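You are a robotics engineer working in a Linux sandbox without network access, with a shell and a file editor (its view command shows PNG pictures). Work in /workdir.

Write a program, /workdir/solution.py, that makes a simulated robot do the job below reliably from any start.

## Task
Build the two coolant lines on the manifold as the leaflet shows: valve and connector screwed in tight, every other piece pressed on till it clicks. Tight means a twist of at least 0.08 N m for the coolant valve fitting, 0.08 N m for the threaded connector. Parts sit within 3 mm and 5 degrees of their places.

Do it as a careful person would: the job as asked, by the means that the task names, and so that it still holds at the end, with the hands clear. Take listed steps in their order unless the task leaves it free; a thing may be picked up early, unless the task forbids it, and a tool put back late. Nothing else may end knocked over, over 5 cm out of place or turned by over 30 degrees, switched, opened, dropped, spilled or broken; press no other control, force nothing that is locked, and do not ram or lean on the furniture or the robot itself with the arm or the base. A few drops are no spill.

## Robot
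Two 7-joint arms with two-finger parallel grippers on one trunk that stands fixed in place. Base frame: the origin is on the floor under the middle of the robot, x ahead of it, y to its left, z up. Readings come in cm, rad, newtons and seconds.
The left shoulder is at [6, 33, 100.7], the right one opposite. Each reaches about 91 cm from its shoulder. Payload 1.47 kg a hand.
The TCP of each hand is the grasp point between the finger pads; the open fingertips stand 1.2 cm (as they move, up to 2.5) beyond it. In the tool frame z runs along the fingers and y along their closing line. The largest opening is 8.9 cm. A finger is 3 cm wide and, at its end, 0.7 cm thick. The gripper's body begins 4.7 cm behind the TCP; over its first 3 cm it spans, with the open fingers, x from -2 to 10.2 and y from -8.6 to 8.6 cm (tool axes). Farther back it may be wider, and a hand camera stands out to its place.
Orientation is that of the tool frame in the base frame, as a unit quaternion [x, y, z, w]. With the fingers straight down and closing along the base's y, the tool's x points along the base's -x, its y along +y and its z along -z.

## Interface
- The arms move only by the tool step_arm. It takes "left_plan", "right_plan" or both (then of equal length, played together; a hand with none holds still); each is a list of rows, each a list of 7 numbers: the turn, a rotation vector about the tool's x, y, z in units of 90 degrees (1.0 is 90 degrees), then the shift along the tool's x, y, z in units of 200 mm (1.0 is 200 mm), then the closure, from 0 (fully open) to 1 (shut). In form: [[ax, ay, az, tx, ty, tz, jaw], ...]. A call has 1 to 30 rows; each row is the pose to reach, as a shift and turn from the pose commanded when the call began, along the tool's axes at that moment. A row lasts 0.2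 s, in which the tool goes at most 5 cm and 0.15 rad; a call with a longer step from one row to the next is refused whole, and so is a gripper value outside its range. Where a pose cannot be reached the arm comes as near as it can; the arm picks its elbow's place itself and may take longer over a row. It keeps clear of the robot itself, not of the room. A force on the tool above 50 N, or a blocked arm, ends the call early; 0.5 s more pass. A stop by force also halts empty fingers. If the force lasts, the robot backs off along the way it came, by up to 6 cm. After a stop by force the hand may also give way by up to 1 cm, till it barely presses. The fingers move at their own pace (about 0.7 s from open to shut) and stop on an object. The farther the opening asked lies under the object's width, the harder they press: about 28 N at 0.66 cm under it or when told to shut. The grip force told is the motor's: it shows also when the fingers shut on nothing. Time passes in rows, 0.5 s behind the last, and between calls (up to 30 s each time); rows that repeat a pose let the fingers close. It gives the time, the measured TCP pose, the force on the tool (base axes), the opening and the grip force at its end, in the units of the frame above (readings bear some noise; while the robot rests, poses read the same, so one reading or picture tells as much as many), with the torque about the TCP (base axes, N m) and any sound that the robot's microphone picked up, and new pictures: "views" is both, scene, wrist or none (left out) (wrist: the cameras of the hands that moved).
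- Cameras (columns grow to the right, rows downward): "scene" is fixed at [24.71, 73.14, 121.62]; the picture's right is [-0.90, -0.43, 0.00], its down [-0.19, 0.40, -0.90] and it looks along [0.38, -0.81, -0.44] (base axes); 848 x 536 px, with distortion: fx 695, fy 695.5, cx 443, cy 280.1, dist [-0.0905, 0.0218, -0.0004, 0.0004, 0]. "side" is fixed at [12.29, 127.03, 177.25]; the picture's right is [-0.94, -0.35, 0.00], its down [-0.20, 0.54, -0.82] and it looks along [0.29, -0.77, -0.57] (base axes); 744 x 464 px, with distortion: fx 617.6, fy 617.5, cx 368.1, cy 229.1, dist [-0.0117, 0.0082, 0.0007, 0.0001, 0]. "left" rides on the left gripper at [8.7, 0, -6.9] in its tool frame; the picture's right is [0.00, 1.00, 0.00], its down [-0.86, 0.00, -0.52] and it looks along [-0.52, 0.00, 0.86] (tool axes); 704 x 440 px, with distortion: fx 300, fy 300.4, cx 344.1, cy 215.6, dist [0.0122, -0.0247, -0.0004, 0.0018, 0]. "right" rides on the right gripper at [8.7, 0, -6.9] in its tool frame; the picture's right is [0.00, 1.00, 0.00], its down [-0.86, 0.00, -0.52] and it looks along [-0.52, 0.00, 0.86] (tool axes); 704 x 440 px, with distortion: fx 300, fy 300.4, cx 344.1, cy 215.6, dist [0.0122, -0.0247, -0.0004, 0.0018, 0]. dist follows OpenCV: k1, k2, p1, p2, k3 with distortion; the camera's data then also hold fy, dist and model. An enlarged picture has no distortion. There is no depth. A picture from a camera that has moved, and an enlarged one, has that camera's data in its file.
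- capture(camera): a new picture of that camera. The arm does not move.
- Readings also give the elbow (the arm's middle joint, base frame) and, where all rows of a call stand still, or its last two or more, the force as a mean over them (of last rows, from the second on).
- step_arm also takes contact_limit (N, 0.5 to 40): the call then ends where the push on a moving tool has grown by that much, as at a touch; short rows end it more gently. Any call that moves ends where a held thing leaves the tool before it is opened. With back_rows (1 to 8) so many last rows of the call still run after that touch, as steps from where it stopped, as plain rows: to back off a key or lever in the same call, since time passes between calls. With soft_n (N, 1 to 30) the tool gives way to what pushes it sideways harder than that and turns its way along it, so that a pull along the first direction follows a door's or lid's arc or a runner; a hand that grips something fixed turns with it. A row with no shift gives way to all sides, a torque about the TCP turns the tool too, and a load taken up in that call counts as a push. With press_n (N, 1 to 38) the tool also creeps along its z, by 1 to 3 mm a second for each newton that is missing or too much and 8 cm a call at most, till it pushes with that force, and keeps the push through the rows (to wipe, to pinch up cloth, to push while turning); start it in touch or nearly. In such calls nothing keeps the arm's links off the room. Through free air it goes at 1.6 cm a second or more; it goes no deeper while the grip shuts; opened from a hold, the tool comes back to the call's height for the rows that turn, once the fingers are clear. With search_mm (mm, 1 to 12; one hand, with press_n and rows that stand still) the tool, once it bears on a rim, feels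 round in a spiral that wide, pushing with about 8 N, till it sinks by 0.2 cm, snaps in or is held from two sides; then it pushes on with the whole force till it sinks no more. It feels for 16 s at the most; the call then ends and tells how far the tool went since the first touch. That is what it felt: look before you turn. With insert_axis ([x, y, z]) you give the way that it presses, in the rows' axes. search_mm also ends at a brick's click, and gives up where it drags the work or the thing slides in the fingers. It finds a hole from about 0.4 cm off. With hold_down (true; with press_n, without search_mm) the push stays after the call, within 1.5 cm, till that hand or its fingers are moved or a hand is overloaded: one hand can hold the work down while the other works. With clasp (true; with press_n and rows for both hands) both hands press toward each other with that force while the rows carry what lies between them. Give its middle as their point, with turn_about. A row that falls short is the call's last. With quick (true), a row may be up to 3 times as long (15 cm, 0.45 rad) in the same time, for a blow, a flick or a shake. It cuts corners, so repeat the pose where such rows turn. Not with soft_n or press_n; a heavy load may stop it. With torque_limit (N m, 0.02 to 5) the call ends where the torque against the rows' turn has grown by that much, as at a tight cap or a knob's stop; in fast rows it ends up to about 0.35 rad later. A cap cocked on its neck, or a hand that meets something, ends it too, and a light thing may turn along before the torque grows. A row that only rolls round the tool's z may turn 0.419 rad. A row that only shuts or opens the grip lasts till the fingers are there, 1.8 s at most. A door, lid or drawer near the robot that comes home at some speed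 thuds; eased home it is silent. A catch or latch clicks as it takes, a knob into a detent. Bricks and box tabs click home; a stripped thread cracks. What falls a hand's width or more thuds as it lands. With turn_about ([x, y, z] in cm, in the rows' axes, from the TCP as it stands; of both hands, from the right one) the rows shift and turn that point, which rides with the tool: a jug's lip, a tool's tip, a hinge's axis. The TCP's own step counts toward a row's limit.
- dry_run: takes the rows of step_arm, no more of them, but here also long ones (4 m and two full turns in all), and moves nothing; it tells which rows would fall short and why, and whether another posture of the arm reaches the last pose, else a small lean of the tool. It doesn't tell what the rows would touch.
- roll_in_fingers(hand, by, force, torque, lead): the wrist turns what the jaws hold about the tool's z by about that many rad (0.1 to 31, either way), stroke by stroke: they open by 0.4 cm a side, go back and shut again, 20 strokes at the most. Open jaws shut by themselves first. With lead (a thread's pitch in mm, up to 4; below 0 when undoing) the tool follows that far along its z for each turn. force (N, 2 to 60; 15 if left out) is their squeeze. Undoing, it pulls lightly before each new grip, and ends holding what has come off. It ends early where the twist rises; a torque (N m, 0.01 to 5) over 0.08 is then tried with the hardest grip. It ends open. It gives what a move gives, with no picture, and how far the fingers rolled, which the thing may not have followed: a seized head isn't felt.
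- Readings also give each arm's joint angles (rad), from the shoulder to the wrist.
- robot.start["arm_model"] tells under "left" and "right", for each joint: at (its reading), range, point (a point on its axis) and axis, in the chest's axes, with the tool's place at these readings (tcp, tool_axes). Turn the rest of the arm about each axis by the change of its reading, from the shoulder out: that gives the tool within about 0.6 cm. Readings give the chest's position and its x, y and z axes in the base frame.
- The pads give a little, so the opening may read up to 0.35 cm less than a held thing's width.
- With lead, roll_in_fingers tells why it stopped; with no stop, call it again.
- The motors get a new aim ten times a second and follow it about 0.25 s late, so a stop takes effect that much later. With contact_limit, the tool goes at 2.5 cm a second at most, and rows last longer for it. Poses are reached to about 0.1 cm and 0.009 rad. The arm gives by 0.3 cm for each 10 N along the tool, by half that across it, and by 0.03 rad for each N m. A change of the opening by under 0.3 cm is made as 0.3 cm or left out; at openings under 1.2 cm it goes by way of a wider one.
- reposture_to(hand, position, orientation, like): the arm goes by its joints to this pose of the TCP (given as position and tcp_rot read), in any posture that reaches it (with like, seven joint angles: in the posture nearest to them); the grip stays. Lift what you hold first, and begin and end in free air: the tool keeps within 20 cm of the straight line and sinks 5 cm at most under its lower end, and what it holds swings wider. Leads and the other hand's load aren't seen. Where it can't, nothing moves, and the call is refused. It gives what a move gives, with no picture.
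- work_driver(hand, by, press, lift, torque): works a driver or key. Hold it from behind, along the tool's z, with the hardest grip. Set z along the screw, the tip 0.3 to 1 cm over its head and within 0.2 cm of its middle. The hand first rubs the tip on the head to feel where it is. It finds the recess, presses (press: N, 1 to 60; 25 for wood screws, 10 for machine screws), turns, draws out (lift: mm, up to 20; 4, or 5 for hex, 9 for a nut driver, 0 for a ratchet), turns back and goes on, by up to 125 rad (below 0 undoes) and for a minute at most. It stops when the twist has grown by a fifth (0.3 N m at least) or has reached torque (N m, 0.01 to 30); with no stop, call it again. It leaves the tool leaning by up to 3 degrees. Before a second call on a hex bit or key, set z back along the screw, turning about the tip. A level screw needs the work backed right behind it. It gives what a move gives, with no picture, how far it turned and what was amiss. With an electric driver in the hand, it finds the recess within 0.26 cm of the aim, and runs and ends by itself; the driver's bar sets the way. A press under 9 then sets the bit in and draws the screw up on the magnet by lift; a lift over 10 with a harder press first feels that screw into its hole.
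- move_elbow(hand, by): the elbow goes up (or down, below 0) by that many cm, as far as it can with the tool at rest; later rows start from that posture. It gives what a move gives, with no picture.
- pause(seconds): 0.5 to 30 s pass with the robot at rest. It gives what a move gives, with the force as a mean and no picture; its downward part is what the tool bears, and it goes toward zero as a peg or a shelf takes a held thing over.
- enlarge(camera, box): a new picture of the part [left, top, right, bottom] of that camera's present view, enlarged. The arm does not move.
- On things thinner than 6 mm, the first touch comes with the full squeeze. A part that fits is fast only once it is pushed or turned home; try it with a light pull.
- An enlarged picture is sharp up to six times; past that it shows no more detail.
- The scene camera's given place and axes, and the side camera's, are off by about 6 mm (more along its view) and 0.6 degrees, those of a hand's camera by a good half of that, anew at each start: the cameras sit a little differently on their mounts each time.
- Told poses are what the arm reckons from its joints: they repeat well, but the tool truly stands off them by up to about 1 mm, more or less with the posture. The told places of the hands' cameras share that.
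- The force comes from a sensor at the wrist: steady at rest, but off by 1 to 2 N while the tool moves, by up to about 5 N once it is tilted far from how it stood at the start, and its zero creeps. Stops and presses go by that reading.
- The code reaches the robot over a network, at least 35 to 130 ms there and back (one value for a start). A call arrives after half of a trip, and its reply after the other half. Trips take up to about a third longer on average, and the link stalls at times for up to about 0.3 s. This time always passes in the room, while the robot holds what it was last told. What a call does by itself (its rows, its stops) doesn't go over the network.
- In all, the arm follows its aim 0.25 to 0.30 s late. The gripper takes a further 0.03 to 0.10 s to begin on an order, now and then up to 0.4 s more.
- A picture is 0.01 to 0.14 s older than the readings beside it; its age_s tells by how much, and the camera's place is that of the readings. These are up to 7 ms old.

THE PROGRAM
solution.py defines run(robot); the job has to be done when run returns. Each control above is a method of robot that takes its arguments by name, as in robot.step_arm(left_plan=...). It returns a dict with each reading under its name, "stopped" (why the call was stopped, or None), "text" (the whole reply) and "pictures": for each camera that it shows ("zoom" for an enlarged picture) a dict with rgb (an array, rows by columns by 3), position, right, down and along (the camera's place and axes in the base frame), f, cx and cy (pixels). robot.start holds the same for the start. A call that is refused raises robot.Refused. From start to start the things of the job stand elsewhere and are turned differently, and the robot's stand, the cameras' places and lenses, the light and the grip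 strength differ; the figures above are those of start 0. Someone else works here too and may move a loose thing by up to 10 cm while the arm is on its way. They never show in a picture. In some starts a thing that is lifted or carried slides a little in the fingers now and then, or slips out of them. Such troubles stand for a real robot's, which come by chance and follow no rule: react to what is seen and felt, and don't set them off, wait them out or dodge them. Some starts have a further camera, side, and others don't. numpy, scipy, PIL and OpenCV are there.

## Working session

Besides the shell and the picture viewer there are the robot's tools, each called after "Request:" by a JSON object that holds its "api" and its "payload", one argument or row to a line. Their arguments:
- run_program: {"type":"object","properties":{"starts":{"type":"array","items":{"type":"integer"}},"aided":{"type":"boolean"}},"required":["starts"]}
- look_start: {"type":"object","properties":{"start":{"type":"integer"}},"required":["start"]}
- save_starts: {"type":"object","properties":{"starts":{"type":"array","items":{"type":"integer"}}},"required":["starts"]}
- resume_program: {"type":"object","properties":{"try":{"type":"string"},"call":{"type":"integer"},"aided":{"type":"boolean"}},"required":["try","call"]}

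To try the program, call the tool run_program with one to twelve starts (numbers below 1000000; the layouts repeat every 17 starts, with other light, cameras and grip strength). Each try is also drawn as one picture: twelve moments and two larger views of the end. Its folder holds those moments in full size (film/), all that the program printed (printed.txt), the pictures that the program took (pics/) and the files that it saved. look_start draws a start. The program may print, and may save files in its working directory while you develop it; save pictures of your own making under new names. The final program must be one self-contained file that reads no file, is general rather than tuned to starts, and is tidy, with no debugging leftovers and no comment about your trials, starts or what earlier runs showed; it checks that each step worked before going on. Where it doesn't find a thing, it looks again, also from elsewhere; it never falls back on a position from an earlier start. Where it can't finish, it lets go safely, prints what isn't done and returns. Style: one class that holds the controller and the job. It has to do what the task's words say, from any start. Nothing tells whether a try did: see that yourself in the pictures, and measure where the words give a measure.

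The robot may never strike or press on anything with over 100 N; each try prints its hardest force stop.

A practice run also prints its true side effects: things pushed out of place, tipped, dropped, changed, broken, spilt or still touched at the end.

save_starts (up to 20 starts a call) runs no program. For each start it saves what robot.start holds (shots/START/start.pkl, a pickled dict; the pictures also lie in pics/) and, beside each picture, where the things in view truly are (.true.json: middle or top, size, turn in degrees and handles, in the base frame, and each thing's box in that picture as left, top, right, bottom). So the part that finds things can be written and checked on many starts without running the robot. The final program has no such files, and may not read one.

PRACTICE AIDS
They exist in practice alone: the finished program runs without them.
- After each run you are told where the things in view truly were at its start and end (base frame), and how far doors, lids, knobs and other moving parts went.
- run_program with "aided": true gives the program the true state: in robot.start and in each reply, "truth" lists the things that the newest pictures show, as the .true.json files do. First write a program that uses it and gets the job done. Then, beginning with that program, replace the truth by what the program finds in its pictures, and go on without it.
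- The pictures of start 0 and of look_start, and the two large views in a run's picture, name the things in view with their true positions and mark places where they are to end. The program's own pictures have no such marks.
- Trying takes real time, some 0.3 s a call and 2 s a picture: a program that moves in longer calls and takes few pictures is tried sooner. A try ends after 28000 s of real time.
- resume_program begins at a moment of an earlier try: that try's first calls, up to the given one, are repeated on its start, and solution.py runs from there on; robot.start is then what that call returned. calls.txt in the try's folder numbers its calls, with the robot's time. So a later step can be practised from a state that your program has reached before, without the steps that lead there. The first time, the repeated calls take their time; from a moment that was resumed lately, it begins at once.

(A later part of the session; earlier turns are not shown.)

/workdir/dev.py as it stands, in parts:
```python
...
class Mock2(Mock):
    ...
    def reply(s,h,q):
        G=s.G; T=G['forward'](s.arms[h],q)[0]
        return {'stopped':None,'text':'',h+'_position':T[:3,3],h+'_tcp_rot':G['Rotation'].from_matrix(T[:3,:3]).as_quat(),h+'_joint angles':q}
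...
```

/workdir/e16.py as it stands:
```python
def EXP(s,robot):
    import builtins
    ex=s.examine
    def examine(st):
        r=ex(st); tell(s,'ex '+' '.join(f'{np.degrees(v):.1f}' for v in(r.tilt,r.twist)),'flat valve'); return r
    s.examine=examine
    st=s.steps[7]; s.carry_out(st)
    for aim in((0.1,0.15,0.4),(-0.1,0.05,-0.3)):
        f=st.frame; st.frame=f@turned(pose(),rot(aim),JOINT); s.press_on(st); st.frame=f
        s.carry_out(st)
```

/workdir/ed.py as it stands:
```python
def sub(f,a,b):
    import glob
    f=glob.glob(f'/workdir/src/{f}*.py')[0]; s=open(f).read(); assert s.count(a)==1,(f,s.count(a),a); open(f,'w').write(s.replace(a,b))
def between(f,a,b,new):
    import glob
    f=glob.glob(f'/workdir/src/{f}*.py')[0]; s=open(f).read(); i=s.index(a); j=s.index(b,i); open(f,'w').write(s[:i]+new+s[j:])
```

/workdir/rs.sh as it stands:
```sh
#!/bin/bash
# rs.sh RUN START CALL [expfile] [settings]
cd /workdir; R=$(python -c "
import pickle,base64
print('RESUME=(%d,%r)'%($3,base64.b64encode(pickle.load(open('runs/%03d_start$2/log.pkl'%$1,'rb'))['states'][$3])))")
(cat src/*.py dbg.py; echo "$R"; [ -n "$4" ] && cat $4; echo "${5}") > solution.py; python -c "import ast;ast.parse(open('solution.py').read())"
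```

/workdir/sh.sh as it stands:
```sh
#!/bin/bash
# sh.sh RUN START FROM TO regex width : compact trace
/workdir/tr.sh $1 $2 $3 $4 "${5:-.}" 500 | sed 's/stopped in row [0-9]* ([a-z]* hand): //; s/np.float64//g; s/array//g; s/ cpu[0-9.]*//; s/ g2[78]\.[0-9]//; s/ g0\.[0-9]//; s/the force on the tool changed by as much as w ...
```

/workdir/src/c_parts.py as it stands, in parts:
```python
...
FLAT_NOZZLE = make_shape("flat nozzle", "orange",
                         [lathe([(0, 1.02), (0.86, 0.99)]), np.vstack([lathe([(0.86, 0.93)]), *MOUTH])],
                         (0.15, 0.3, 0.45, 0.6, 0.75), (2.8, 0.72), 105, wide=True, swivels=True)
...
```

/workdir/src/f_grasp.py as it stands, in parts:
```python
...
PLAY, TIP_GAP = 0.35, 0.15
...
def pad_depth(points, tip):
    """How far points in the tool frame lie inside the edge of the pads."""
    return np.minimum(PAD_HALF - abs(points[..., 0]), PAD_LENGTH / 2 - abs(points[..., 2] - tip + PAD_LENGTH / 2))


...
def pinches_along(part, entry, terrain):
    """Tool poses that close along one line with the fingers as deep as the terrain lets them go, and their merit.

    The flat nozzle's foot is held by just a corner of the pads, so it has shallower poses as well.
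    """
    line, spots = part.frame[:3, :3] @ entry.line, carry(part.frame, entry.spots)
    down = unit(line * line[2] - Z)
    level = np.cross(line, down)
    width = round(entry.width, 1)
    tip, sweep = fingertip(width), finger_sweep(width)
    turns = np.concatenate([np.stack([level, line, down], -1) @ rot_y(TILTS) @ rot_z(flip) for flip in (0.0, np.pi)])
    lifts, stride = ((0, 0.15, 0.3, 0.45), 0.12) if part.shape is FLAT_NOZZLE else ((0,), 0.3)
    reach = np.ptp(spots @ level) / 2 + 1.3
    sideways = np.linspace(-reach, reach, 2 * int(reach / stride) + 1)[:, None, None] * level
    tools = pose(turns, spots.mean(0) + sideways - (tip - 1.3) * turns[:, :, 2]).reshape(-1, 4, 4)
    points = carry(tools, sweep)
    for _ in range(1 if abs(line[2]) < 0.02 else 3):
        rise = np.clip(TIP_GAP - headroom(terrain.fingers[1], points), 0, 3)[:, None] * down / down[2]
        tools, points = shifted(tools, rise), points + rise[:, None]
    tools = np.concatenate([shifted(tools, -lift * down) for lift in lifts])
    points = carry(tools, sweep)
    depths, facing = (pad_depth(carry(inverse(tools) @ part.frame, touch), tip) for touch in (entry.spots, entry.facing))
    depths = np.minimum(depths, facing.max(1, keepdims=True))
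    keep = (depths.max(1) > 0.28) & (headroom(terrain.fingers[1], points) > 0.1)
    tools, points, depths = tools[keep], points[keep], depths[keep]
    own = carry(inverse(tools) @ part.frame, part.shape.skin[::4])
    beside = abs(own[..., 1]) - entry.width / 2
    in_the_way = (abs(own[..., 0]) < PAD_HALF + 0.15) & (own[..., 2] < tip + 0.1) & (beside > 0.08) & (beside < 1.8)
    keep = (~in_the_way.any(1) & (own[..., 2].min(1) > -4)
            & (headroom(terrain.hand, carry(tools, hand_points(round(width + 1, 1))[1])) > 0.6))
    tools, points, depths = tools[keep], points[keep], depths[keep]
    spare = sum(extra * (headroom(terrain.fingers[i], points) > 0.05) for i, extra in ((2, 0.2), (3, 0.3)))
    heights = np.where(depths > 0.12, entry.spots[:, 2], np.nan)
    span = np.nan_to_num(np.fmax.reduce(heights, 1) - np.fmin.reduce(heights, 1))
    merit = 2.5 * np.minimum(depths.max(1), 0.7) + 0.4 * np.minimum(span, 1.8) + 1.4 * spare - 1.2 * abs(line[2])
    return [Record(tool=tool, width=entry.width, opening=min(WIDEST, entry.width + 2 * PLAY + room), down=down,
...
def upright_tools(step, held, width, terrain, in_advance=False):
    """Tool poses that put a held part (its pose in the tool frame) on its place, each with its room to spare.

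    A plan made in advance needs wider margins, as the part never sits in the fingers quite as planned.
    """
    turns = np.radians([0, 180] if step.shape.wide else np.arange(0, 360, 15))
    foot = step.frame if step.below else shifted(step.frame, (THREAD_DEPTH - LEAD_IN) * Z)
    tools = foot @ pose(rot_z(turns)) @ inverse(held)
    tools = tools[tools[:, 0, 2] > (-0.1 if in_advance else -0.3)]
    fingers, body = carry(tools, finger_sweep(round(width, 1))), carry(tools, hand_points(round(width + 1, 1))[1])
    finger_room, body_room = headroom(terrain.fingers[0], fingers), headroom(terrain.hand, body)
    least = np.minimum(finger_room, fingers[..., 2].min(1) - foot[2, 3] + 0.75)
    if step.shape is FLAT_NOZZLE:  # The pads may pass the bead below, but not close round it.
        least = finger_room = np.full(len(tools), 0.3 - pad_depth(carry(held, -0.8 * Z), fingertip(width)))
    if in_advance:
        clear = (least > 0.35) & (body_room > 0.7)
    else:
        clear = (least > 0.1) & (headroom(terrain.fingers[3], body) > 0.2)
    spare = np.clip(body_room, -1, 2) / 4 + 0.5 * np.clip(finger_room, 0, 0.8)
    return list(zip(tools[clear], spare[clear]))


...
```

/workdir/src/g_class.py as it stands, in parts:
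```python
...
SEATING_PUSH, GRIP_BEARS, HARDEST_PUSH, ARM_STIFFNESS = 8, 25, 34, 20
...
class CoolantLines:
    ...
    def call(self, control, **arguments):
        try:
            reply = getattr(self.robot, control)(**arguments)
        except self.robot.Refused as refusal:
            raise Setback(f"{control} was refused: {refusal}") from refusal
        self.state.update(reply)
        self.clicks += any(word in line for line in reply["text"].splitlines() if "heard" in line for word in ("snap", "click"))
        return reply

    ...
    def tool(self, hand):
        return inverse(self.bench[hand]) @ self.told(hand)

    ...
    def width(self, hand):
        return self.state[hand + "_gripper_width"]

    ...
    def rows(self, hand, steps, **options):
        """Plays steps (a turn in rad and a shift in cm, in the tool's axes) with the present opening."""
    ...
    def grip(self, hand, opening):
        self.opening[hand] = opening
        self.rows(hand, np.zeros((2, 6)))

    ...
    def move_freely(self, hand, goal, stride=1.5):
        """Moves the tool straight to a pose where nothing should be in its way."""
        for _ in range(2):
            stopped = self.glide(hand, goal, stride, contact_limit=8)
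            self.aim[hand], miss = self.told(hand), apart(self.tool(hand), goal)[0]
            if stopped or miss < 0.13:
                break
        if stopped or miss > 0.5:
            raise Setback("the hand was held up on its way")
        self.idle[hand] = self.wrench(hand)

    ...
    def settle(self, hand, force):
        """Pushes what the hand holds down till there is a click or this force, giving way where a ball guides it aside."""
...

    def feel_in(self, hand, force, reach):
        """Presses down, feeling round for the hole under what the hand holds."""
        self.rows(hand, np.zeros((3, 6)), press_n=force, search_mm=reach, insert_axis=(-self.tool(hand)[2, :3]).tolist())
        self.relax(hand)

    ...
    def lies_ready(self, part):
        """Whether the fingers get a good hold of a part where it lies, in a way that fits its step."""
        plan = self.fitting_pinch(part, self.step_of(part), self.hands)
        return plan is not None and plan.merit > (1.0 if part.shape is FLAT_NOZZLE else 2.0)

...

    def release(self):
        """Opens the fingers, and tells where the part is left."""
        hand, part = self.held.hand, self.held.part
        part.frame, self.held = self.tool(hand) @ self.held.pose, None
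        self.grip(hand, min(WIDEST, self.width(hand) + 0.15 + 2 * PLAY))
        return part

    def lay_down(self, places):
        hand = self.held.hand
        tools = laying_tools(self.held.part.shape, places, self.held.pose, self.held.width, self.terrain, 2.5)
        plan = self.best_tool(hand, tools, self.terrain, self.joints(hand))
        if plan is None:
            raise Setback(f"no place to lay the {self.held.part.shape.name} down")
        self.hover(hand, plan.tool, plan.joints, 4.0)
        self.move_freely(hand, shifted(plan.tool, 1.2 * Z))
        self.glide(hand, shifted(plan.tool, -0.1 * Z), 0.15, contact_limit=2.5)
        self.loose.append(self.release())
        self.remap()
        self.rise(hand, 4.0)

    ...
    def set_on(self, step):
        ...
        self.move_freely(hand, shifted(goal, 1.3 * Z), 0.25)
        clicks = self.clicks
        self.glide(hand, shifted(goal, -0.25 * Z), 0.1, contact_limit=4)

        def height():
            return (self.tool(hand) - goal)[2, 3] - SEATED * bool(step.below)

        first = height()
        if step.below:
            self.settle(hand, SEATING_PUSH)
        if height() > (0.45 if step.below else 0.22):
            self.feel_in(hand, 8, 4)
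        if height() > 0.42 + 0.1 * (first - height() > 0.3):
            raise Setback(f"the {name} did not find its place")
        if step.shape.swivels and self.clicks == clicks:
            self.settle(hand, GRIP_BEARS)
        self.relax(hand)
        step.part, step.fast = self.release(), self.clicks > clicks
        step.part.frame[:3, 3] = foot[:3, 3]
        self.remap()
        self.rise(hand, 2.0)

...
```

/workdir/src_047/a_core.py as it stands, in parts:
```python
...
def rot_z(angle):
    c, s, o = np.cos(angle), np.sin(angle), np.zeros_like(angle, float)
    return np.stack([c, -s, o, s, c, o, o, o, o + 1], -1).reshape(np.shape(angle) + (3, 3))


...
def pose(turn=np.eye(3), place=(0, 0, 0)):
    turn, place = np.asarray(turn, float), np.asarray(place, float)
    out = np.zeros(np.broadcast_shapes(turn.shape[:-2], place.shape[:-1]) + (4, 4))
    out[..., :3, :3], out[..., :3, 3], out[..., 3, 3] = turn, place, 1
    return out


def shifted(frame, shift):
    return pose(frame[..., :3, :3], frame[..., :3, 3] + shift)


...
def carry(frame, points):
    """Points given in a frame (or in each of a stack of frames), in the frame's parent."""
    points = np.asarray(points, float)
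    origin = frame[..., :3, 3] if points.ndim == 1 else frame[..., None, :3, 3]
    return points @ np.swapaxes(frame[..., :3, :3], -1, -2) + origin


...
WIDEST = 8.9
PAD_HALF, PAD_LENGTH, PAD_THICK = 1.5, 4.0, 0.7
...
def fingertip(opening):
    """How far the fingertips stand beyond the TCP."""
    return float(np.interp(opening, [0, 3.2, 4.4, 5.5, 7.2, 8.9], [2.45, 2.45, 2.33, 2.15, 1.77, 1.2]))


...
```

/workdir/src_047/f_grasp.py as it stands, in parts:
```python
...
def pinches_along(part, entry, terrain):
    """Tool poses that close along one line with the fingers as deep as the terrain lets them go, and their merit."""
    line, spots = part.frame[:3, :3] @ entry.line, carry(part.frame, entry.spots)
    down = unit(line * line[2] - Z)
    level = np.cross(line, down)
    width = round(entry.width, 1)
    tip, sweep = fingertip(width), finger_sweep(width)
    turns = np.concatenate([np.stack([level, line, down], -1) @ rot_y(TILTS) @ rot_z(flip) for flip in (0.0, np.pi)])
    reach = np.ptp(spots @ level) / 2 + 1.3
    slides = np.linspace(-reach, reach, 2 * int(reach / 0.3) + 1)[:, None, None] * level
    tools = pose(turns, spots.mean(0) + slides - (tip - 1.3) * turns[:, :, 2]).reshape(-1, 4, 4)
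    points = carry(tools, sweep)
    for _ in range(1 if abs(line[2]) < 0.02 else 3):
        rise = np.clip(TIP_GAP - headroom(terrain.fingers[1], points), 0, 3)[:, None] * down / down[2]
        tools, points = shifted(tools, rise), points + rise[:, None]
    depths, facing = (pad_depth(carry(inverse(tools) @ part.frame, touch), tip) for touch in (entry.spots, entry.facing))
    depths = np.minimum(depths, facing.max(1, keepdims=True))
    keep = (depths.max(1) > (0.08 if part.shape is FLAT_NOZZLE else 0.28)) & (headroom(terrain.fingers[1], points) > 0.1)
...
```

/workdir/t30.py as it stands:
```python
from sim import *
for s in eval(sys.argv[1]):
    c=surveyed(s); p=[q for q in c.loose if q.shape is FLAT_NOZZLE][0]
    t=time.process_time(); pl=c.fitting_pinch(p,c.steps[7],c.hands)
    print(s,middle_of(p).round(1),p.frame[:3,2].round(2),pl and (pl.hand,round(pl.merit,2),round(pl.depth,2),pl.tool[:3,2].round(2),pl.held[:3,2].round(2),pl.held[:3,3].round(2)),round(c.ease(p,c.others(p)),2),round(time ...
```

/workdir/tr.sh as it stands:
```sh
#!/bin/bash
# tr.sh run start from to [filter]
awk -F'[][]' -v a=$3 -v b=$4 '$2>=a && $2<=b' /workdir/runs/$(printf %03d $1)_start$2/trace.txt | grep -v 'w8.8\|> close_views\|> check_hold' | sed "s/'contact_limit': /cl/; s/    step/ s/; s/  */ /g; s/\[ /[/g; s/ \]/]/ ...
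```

View /workdir/v/a.png

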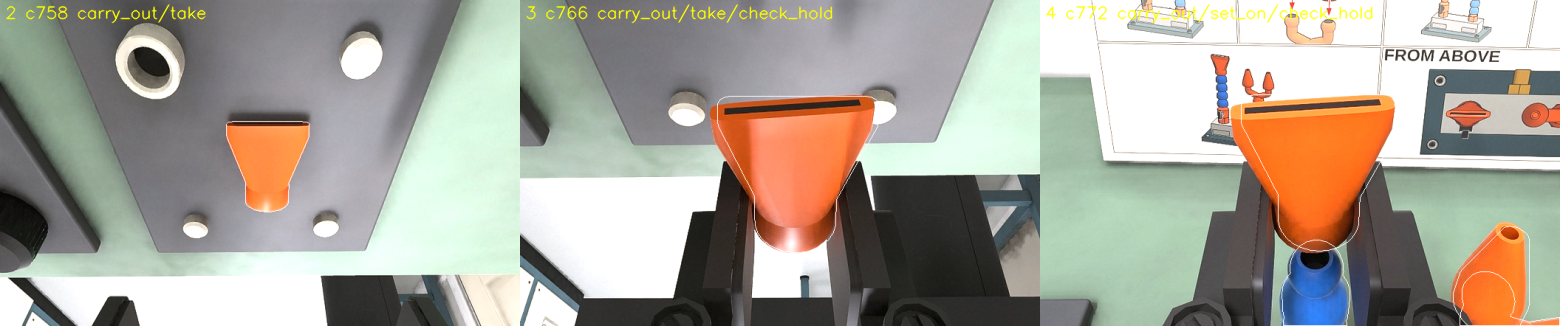

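```bash
cd /workdir && python - <<'E'
from ed import *
sub('g','''    def feel_in(self''','''    def wiggle(self, hand):
        """Circles the tool a little about its aim, so that what it presses on a ball does not stick halfway."""
        angles = np.linspace(0, 4 * np.pi, 21)
        shifts = np.minimum(0.2, 0.5 * np.sin(angles / 4))[:, None] * (rot_z(angles) @ X) @ self.tool(hand)[:3, :3]
        self.rows(hand, np.hstack([0 * shifts, shifts]))

    def feel_in(self''')
sub('g','''        if step.below:
            self.settle(hand, SEATING_PUSH)
''','''        for _ in range(2):
            if step.below and height() > 0.12 and self.clicks == clicks:
                self.settle(hand, SEATING_PUSH)
                self.wiggle(hand)
        if step.below and self.clicks == clicks:
            self.settle(hand, SEATING_PUSH)
''')
between('g','    def release(self):','    def lay_down(','''    def release(self, opening):
        """Opens the fingers a little beyond a width, and tells where the part is left."""
        hand, part = self.held.hand, self.held.part
        part.frame, self.held = self.tool(hand) @ self.held.pose, None
        self.grip(hand, min(WIDEST, opening + 0.15 + 2 * PLAY))
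        return part

''')
sub('g','self.loose.append(self.release())','self.loose.append(self.release(self.width(hand)))')
sub('g','''        step.part, step.fast = self.release(), self.clicks > clicks''','''        step.part = self.release(max(self.width(hand), np.ptp(step.shape.points @ self.held.pose[1, :3])))
        step.fast = self.clicks > clicks''')
between('g','        self.clicks += any(','        return reply','''        heard = " ".join(line for line in reply["text"].splitlines() if "heard" in line)
        self.clicks += "snap" in heard or "click" in heard
        for step in self.steps if "pop" in heard else ():
            if step.shape.swivels:
                step.fast = step.done = False
''')
sub('f','''    if step.shape is FLAT_NOZZLE:  # The pads may pass the bead below, but not close round it.
        least = finger_room = np.full(len(tools), 0.3 - pad_depth(carry(held, -0.8 * Z), fingertip(width)))
''','''    if step.shape is FLAT_NOZZLE:  # The pads slide past the bead below, which is no wider than the foot that they hold.
        least = finger_room = np.full(len(tools), 0.8)
''')
between('f','    lifts, stride =','    reach = np.ptp','')
sub('f','2 * int(reach / stride) + 1','2 * int(reach / 0.3) + 1')
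sub('f','''    tools = np.concatenate([shifted(tools, -lift * down) for lift in lifts])
    points = carry(tools, sweep)
''','')
sub('f','''and their merit.

    The flat nozzle's foot is held by just a corner of the pads, so it has shallower poses as well.
    """''','''and their merit."""''')
sub('f','(beside > 0.08) & (beside < 1.8)','(beside > 0.03) & (beside < 1.8)')
sub('f','(abs(own[..., 0]) < PAD_HALF + 0.15)','(abs(own[..., 0]) < PAD_HALF + 0.25)')
sub('g','plan.merit > (1.0 if part.shape is FLAT_NOZZLE else 2.0)','plan.merit > 2.0')
E
./rs.sh 45 2 745 e16.py;  export OMP_NUM_THREADS=1 OPENBLAS_NUM_THREADS=1; python t30.py 'range(17)' | sed 's/np.float64//g; s/array//g'
```

```text
0 [-7.2  5.7  0.9] [-0.36 -0.9  -0.24] None 2.45 0.1
1 [-6.   5.   0.8] [ 0.18  0.95 -0.24] None 2.44 0.1
2 [ 9.9 -7.7  0.8] [ 0.73 -0.63 -0.27] ('right', (2.11), (0.52), ([ 0.  ,  0.01, -1.  ]), ([ 0.96, -0.  ,  0.27]), ([ 0.84, -0.  ,  1.31])) 2.42 0.1
3 [6.8 1.  0.8] [ 0.84  0.47 -0.28] None -inf 0.0
4 [  7.5 -13.5   0.9] [-0.94  0.25 -0.22] ('right', (2.2), (0.75), ([ 0.15, -0.1 , -0.98]), ([1.  , 0.  , 0.04]), ([ 0.6 , -0.  ,  1.56])) 2.43 0.2
5 [  8.2 -10.    0.8] [ 0.9   0.34 -0.26] None 2.39 0.2
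6 [-5.4 -5.7  1. ] [ 0.17  0.98 -0.08] None 2.4 0.2
7 [-10.5  12.1   0.9] [-0.96  0.06 -0.26] ('right', (2.67), (0.77), ([ 0.17, -0.  , -0.98]), ([1.  , 0.  , 0.08]), ([0.58, 0.  , 1.43])) 2.67 0.3
8 [10.4 -1.6  1. ] [-0.96 -0.14 -0.24] None 2.56 0.2
9 [4.7 8.7 1. ] [ 0.46 -0.86 -0.23] ('right', (2.05), (0.52), ([-0.05, -0.03, -1.  ]), ([0.97, 0.  , 0.23]), ([0.84, 0.  , 1.32])) 2.61 0.2
10 [ 12.4 -17.6   1. ] [-0.84  0.49 -0.24] ('right', (2.3), (0.6), ([ 0.42, -0.26, -0.87]), ([ 0.96,  0.  , -0.28]), ([0.76, 0.  , 1.43])) 2.4 0.3
11 [  5.5 -21.5   1.8] [-0.77 -0.59 -0.24] None 2.13 0.2
12 [ 15.  -27.4   0.8] [-0.54  0.8  -0.26] None 2.44 0.1
13 [  9.  -14.    0.9] [ 0.66  0.71 -0.25] ('right', (1.97), (0.44), ([-0.12, -0.13, -0.98]), ([ 1.  , -0.  ,  0.08]), ([0.68, 0.  , 2.  ])) 2.45 0.2
14 [ 11.8 -21.7   1. ] [ 0.17 -0.96 -0.24] None 2.43 0.3
15 [-5.6  0.8  0.8] [ 0.96  0.08 -0.29] None 0.76 0.1
16 [ -3.1 -30.4   1. ] [ 1.   -0.04 -0.09] None 1.74 0.2
```

Request:
{"api": "resume_program", "payload": {
  "try": "045_start2",
  "call": 745,
  "aided": true
}}

```text
start 2: the program ran to its end; ended at 1785 s after 160 calls; force stops 0; side effects: none; picture: runs/052_start2/film.png
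truly, at the start (base frame, cm): coolant valve fitting middle [74.0, 21.5, 72.9], turned -178.0 degrees; threaded connector middle [56.1, -3.8, 73.0], turned -156.0 degrees; short hose piece middle [62.5, -9.6, 73.0], turned -134.0 degrees; two-way branch middle [67.1, 5.6, 73.2], turned -179.0 degrees; round nozzle middle [50.4, -7.4, 72.8], turned -168.0 degrees; round nozzle middle [60.7, -21.9, 73.8], turned 33.0 degrees; long hose piece middle [74.2, -14.6, 73.0], turned -159.0 degrees; flat nozzle middle [71.9, -7.4, 72.8], turned 49.0 degrees; knurled chuck nut middle [58.2, 36.7, 74.3], turned -90.0 degrees; hose board middle [62.0, 22.7, 73.0], turned -90.0 degrees; depth stop middle [64.8, 36.7, 74.5], turned -90.0 degrees; chuck parts board middle [64.0, 36.7, 73.2], turned -90.0 degrees; long steel blank middle [70.6, 36.7, 77.2], turned -90.0 degrees; hose board middle [60.0, -20.5, 73.0], turned -93.0 degrees
truly, at the end (base frame, cm): coolant valve fitting middle [61.5, 3.8, 77.4], turned -90.0 degrees; threaded connector middle [62.0, -3.4, 76.5], turned 101.0 degrees; short hose piece middle [62.0, -3.4, 79.6], turned 121.0 degrees; two-way branch middle [62.0, -3.4, 83.1], turned 87.0 degrees; round nozzle middle [62.1, -1.4, 86.0], turned -154.0 degrees; round nozzle middle [61.7, -5.4, 86.0], turned -159.0 degrees; long hose piece middle [62.0, 3.8, 83.1], turned 134.0 degrees; flat nozzle middle [62.0, 3.8, 87.8], turned 89.0 degrees; hose board middle [62.0, 22.7, 73.0], turned -90.0 degrees; hose board middle [60.0, -20.5, 73.0], turned -93.0 degrees; coolant line leaflet middle [86.9, -1.7, 86.7], turned -92.0 degrees; knurled chuck nut middle [58.2, 36.7, 74.3], turned -90.0 degrees; depth stop middle [64.8, 36.7, 74.5], turned -90.0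 degrees; chuck parts board middle [64.0, 36.7, 73.2], turned -90.0 degrees; spares box middle [62.0, -37.8, 74.2], turned 4.0 degrees; long steel blank middle [70.6, 36.7, 77.2], turned -90.0 degrees
ex 1.4 1.6 [('coola', 61.5, 3.8, 77.4, -90.0, 0), ('flat ', 62.0, 3.8, 87.8, 92.0, 2)] w8.88 F[ 0.5  -0.5  -1.3  -0.01 -0.21  0.04]
ex 11.0 23.9 [('coola', 61.5, 3.8, 77.4, -90.0, 0), ('flat ', 61.9, 3.5, 87.8, 113.0, 11)] w8.88 F[-0.    0.2   0.1  -0.02  0.05  0.06]
ex 3.7 0.8 [('coola', 61.5, 3.8, 77.4, -90.0, 0), ('flat ', 62.1, 3.8, 87.8, 90.0, 3)] w8.88 F[-0.7  -0.2   0.5  -0.04 -0.04  0.06]
ex 0.8 -0.7 [('coola', 61.5, 3.8, 77.4, -90.0, 0), ('flat ', 62.0, 3.8, 87.8, 89.0, 1)] w8.88 F[-0.4   0.6   0.7  -0.08 -0.    0.02]
ex 8.2 -17.0 [('coola', 61.5, 3.8, 77.4, -90.0, 0), ('flat ', 62.2, 3.7, 87.8, 73.0, 8)] w8.84 F[ 0.2   0.3   0.4  -0.07  0.02  0.03]
ex 0.5 -1.0 [('coola', 61.5, 3.8, 77.4, -90.0, 0), ('flat ', 62.0, 3.8, 87.8, 89.0, 1)] w8.88 F[-0.4   0.4   0.6  -0.03 -0.    0.04]
calls 905 clock 1784 cpu 11
```

```bash
cd /workdir && ./sh.sh 52 2 760 910 . 190 | grep -v "go \|elbow\|TRUTH\|cl8\|examine" | sed 's/ q\[.*//; s/ n2$//; s/ aim-p.*//' | cut -c1-120 | grep -v "w[2348]\.[2-9][0-9]*$"
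```

```text
[762] s l p[-1.87 22.13 3.85] F[-0.7 -0.2 -0.3] Tz-0.01 w2.05
[765] < check_hold axis[1. -0. 0.09] x[0. -1. 0.] foot[0.58 -0. 1.55]
[765] > set_on flat nozzle
[770] < check_hold axis[1. -0. 0.09] x[0. -1. 0.] foot[0.58 -0. 1.55]
[773] s l {cl4} p[-1.51 3.49 14.12] F[-0.4 -0.8 0.2] Tz-0.08 w2.05 TOUCH
[774] s l p[-1.46 3.49 14.15] F[-1.8 -1.1 1.1] Tz-0.1 w2.05
[775] s l p[-1.48 3.5 14.02] F[-1.2 -1. 2.7] Tz-0.07 w2.05
[776] s l p[-1.5 3.5 13.94] F[-1.2 -0.2 3.1] Tz-0.09 w2.05
[777] s l p[-1.51 3.5 13.89] F[-0.9 -0.5 4.5] Tz-0.04 w2.05
[778] s l p[-1.53 3.5 13.84] F[0.6 -0.7 5.4] Tz-0.09 w2.05
[779] s l p[-1.48 3.49 13.79] F[-2.3 0.19 7.6] Tz-0.08 w2.05
[780] s l p[-1.52 3.5 13.79] F[0.2 -0.2 7.6] Tz-0.1 w2.05
[781] s l p[-1.51 3.5 13.75] F[-0.3 -0.2 9.8] Tz-0.07 w2.05
[782] s l p[-1.51 3.5 13.7] F[-0.9 -0.1 11.3] Tz-0.06 w2.05
[783] s l p[-1.51 3.49 13.66] F[-0.9 -0.4 10.4] Tz-0.02 w2.05
[784] s l p[-1.49 3.47 13.66] F[-1.5 0.5 12.] Tz-0.04 w2.05
[785] s l p[-1.5 3.49 13.61] F[-0.7 -0.3 11.5] Tz-0.02 w2.05
[786] s l p[-1.49 3.49 13.61] F[-1.3 -0.1 13.] Tz-0.07 w2.01
[787] s l p[-1.5 3.49 13.58] F[-1.1 -0.2 14.4] Tz-0.06 w2.01
[788] s l p[-1.49 3.48 13.54] F[-2.1 0.1 17.] Tz-0.07 w2.01
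[789] s l p[-1.48 3.5 13.52] F[-1.2 -0.8 18.6] Tz-0.08 w2.01
[790] s l p[-1.47 3.47 13.49] F[-1.4 0.8 20.2] Tz-0.05 w2.01
[791] s l p[-1.46 3.49 13.42] F[-0.4 -0. 19.8] Tz-0.09 w2.01
[792] s l p[-1.52 3.49 13.19] F[0.1 -0.6 18.] Tz-0.05 w2.01 heard: snap heard: snap
[793] s l p[-1.51 3.5 13.18] F[0.7 -2. 0.4] Tz-0.07 w2.01
[803] > press_on flat nozzle
[805] s l p[-0.21 3.58 22.27] F[-0.2 -0.2 -0.7] Tz0.0 w2.08
[808] s l p[-0.12 3.61 19.23] F[-0.3 -0.7 -0.3] Tz0.0 w0.92
[809] s l p[-0.46 2.66 19.21] F[-1.5 0.7 2.1] Tz-0.04 w0.92
[810] s l p[-0.46 2.66 19.21] F[-1.2 0.5 2.1] Tz-0.02 w0.92
[811] s l p[-0.44 2.67 19.21] F[-1.9 -0. 2.4] Tz-0.01 w0.92
[812] s l p[-0.44 2.67 19.22] F[-1.8 0.2 2.5] Tz-0.01 w0.92
[813] s l p[-0.44 2.67 19.22] F[-2. 0.2 2.4] Tz-0.02 w0.92
[814] s l p[-0.42 2.68 19.22] F[-3.4 -0.51 2.6] Tz0.03 w0.92
[815] s l p[-0.45 2.67 19.22] F[-0.6 -0.2 0.3] Tz-0.01 w0.92
[817] > carry_out flat nozzle
[826] > press_on flat nozzle
[829] s l p[-0.35 2.75 22.17] F[-0.5 -0. -0.5] Tz-0.01 w2.08
[832] s l p[-0.28 2.71 19.22] F[-0.7 -0.5 -0.3] Tz-0.06 w0.96
[833] s l p[0.1 3.74 19.28] F[0.6 -0.5 -0.7] Tz0.08 w0.92
[834] s l p[0.1 3.74 19.28] F[0.2 -0.9 -0.7] Tz0.06 w0.92
[844] > press_on flat nozzle
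[849] s l p[0.32 3.74 22.29] F[-0.6 -0.4 -0.6] Tz-0.01 w2.08
[852] s l p[0.26 3.67 19.3] F[-0.9 -0.8 -0.7] Tz-0.04 w0.92
[853] s l p[-0.12 3.5 19.33] F[0.31 -2.3 -0.6] Tz0.06 w0.92
[854] s l p[-0.12 3.51 19.33] F[0.21 -2.6 -0.7] Tz0.04 w0.92
[864] > press_on flat nozzle
[868] s l p[-0.01 3.56 22.34] F[-0.4 -0.3 -0.6] Tz0.0 w2.08
[871] s l p[-0.03 3.52 19.28] F[-0.2 -0.5 -0.7] Tz0.0 w0.96
[872] s l p[0.58 3.17 19.23] F[-0.5 -0.1 -0.4] Tz0.04 w0.96
[873] s l p[0.58 3.18 19.23] F[-0.5 -0.3 -0.4] Tz0.01 w0.96
[874] s l p[0.58 3.18 19.23] F[-0.5 -0.5 -0.3] Tz0.0 w0.96
[876] > carry_out flat nozzle
[884] > press_on flat nozzle
[888] s l p[0.54 3.24 22.24] F[-0.5 -0.2 -0.6] Tz-0.01 w2.05
[891] s l p[0.67 3.24 19.27] F[-0.6 0.1 -0.5] Tz0.0 w0.92
[892] s l p[-0.11 3.68 19.32] F[0.6 -0.6 -0.4] Tz-0.08 w0.92
[893] s l p[-0.1 3.69 19.32] F[0.3 -0.5 -0.6] Tz-0.05 w0.92
[894] s l p[-0.06 3.68 19.32] F[-2.6 0.79 0.3] Tz-0.04 w0.92
[895] s l p[-0.07 3.68 19.32] F[-0.8 -0.2 -0.4] Tz0.08 w0.92
```

```bash
cd /workdir && for s in 2 3; do awk '/> tighten/{f=1} /> examine/{f=0} f' runs/045_start$s/trace.txt | grep -E "tighten|w1\.[45]" | sed -E 's/.*Tz([-0-9.]*) .*/\1/' | tr '\n' ' '; echo; grep "roll\|examine valve {\|examine connector {" runs/045_start$s/trace.txt | sed 's/ p\[.*w[0-9.]* g[0-9.]*//' | cut -c1-200; done
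```

```text
[307] > tighten valve -0.03 0.01 0.01 0.0 0.01 0.0 0.01 0.01 0.01 0.04 0.07 0.08 0.09 0.11 0.12 0.12 0.01 [421] > tighten connector -0.02 0.03 0.05 0.07 0.09 0.1 0.06 0.12 0.14 0.08 
[255] < examine valve {'score': 0.563, 'aside': 0.064, 'high': 0.459, 'tilt': 0.016, 'twist': -2.069} cpu0.5
[276] < examine valve {'score': 0.624, 'aside': 0.005, 'high': 0.46, 'tilt': 0.005, 'twist': -0.057} cpu0.6
[294] < examine valve {'score': 0.481, 'aside': 0.035, 'high': 0.434, 'tilt': 0.004, 'twist': 0.254} cpu0.5
[304]    roll l  fingers rolled: 17.558 strokes: 7 
[338] < examine valve {'score': 0.461, 'aside': 0.062, 'high': 0.042, 'tilt': 0.015, 'twist': 0.073} cpu0.5
[356] < examine valve {'score': 0.722, 'aside': 0.081, 'high': 0.076, 'tilt': 0.02, 'twist': 0.002} cpu0.8
[365] < examine valve {'score': 0.714, 'aside': 0.088, 'high': 0.06, 'tilt': 0.02, 'twist': 0.001} cpu0.6
[409] < examine connector {'score': 0.721, 'aside': 0.036, 'high': 0.512, 'tilt': 0.013, 'twist': -3.049} cpu0.4
[418]    roll r  fingers rolled: 17.558 strokes: 7 
[448] < examine connector {'score': 0.713, 'aside': 0.057, 'high': 0.114, 'tilt': 0.012, 'twist': -2.946} cpu0.7
[230] > tighten valve -0.02 0.01 0.01 0.02 0.05 0.06 0.08 0.09 0.09 0.09 0.11 0.13 0.06 [335] > tighten connector 0.01 0.02 0.03 0.1 0.06 0.1 0.07 0.1 0.1 0.13 -0.14 
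[197] < examine valve {'score': 0.496, 'aside': 0.034, 'high': 0.547, 'tilt': 0.012, 'twist': -1.32} cpu0.6
[217] < examine valve {'score': 0.49, 'aside': 0.028, 'high': 0.485, 'tilt': 0.006, 'twist': 0.288} cpu0.6
[227]    roll r  fingers rolled: 17.558 strokes: 7 
[258] < examine valve {'score': 0.583, 'aside': 0.103, 'high': 0.095, 'tilt': 0.005, 'twist': 0.171} cpu0.8
[275] < examine valve {'score': 0.696, 'aside': 0.075, 'high': 0.143, 'tilt': 0.01, 'twist': 0.028} cpu0.6
[284] < examine valve {'score': 0.667, 'aside': 0.069, 'high': 0.125, 'tilt': 0.012, 'twist': 0.028} cpu0.5
[322] < examine connector {'score': 0.584, 'aside': 0.086, 'high': 0.349, 'tilt': 0.005, 'twist': 3.072} cpu0.4
[332]    roll r  fingers rolled: 17.558 strokes: 7 
[361] < examine connector {'score': 0.523, 'aside': 0.025, 'high': -0.08, 'tilt': 0.023, 'twist': -3.093} cpu0.4
```

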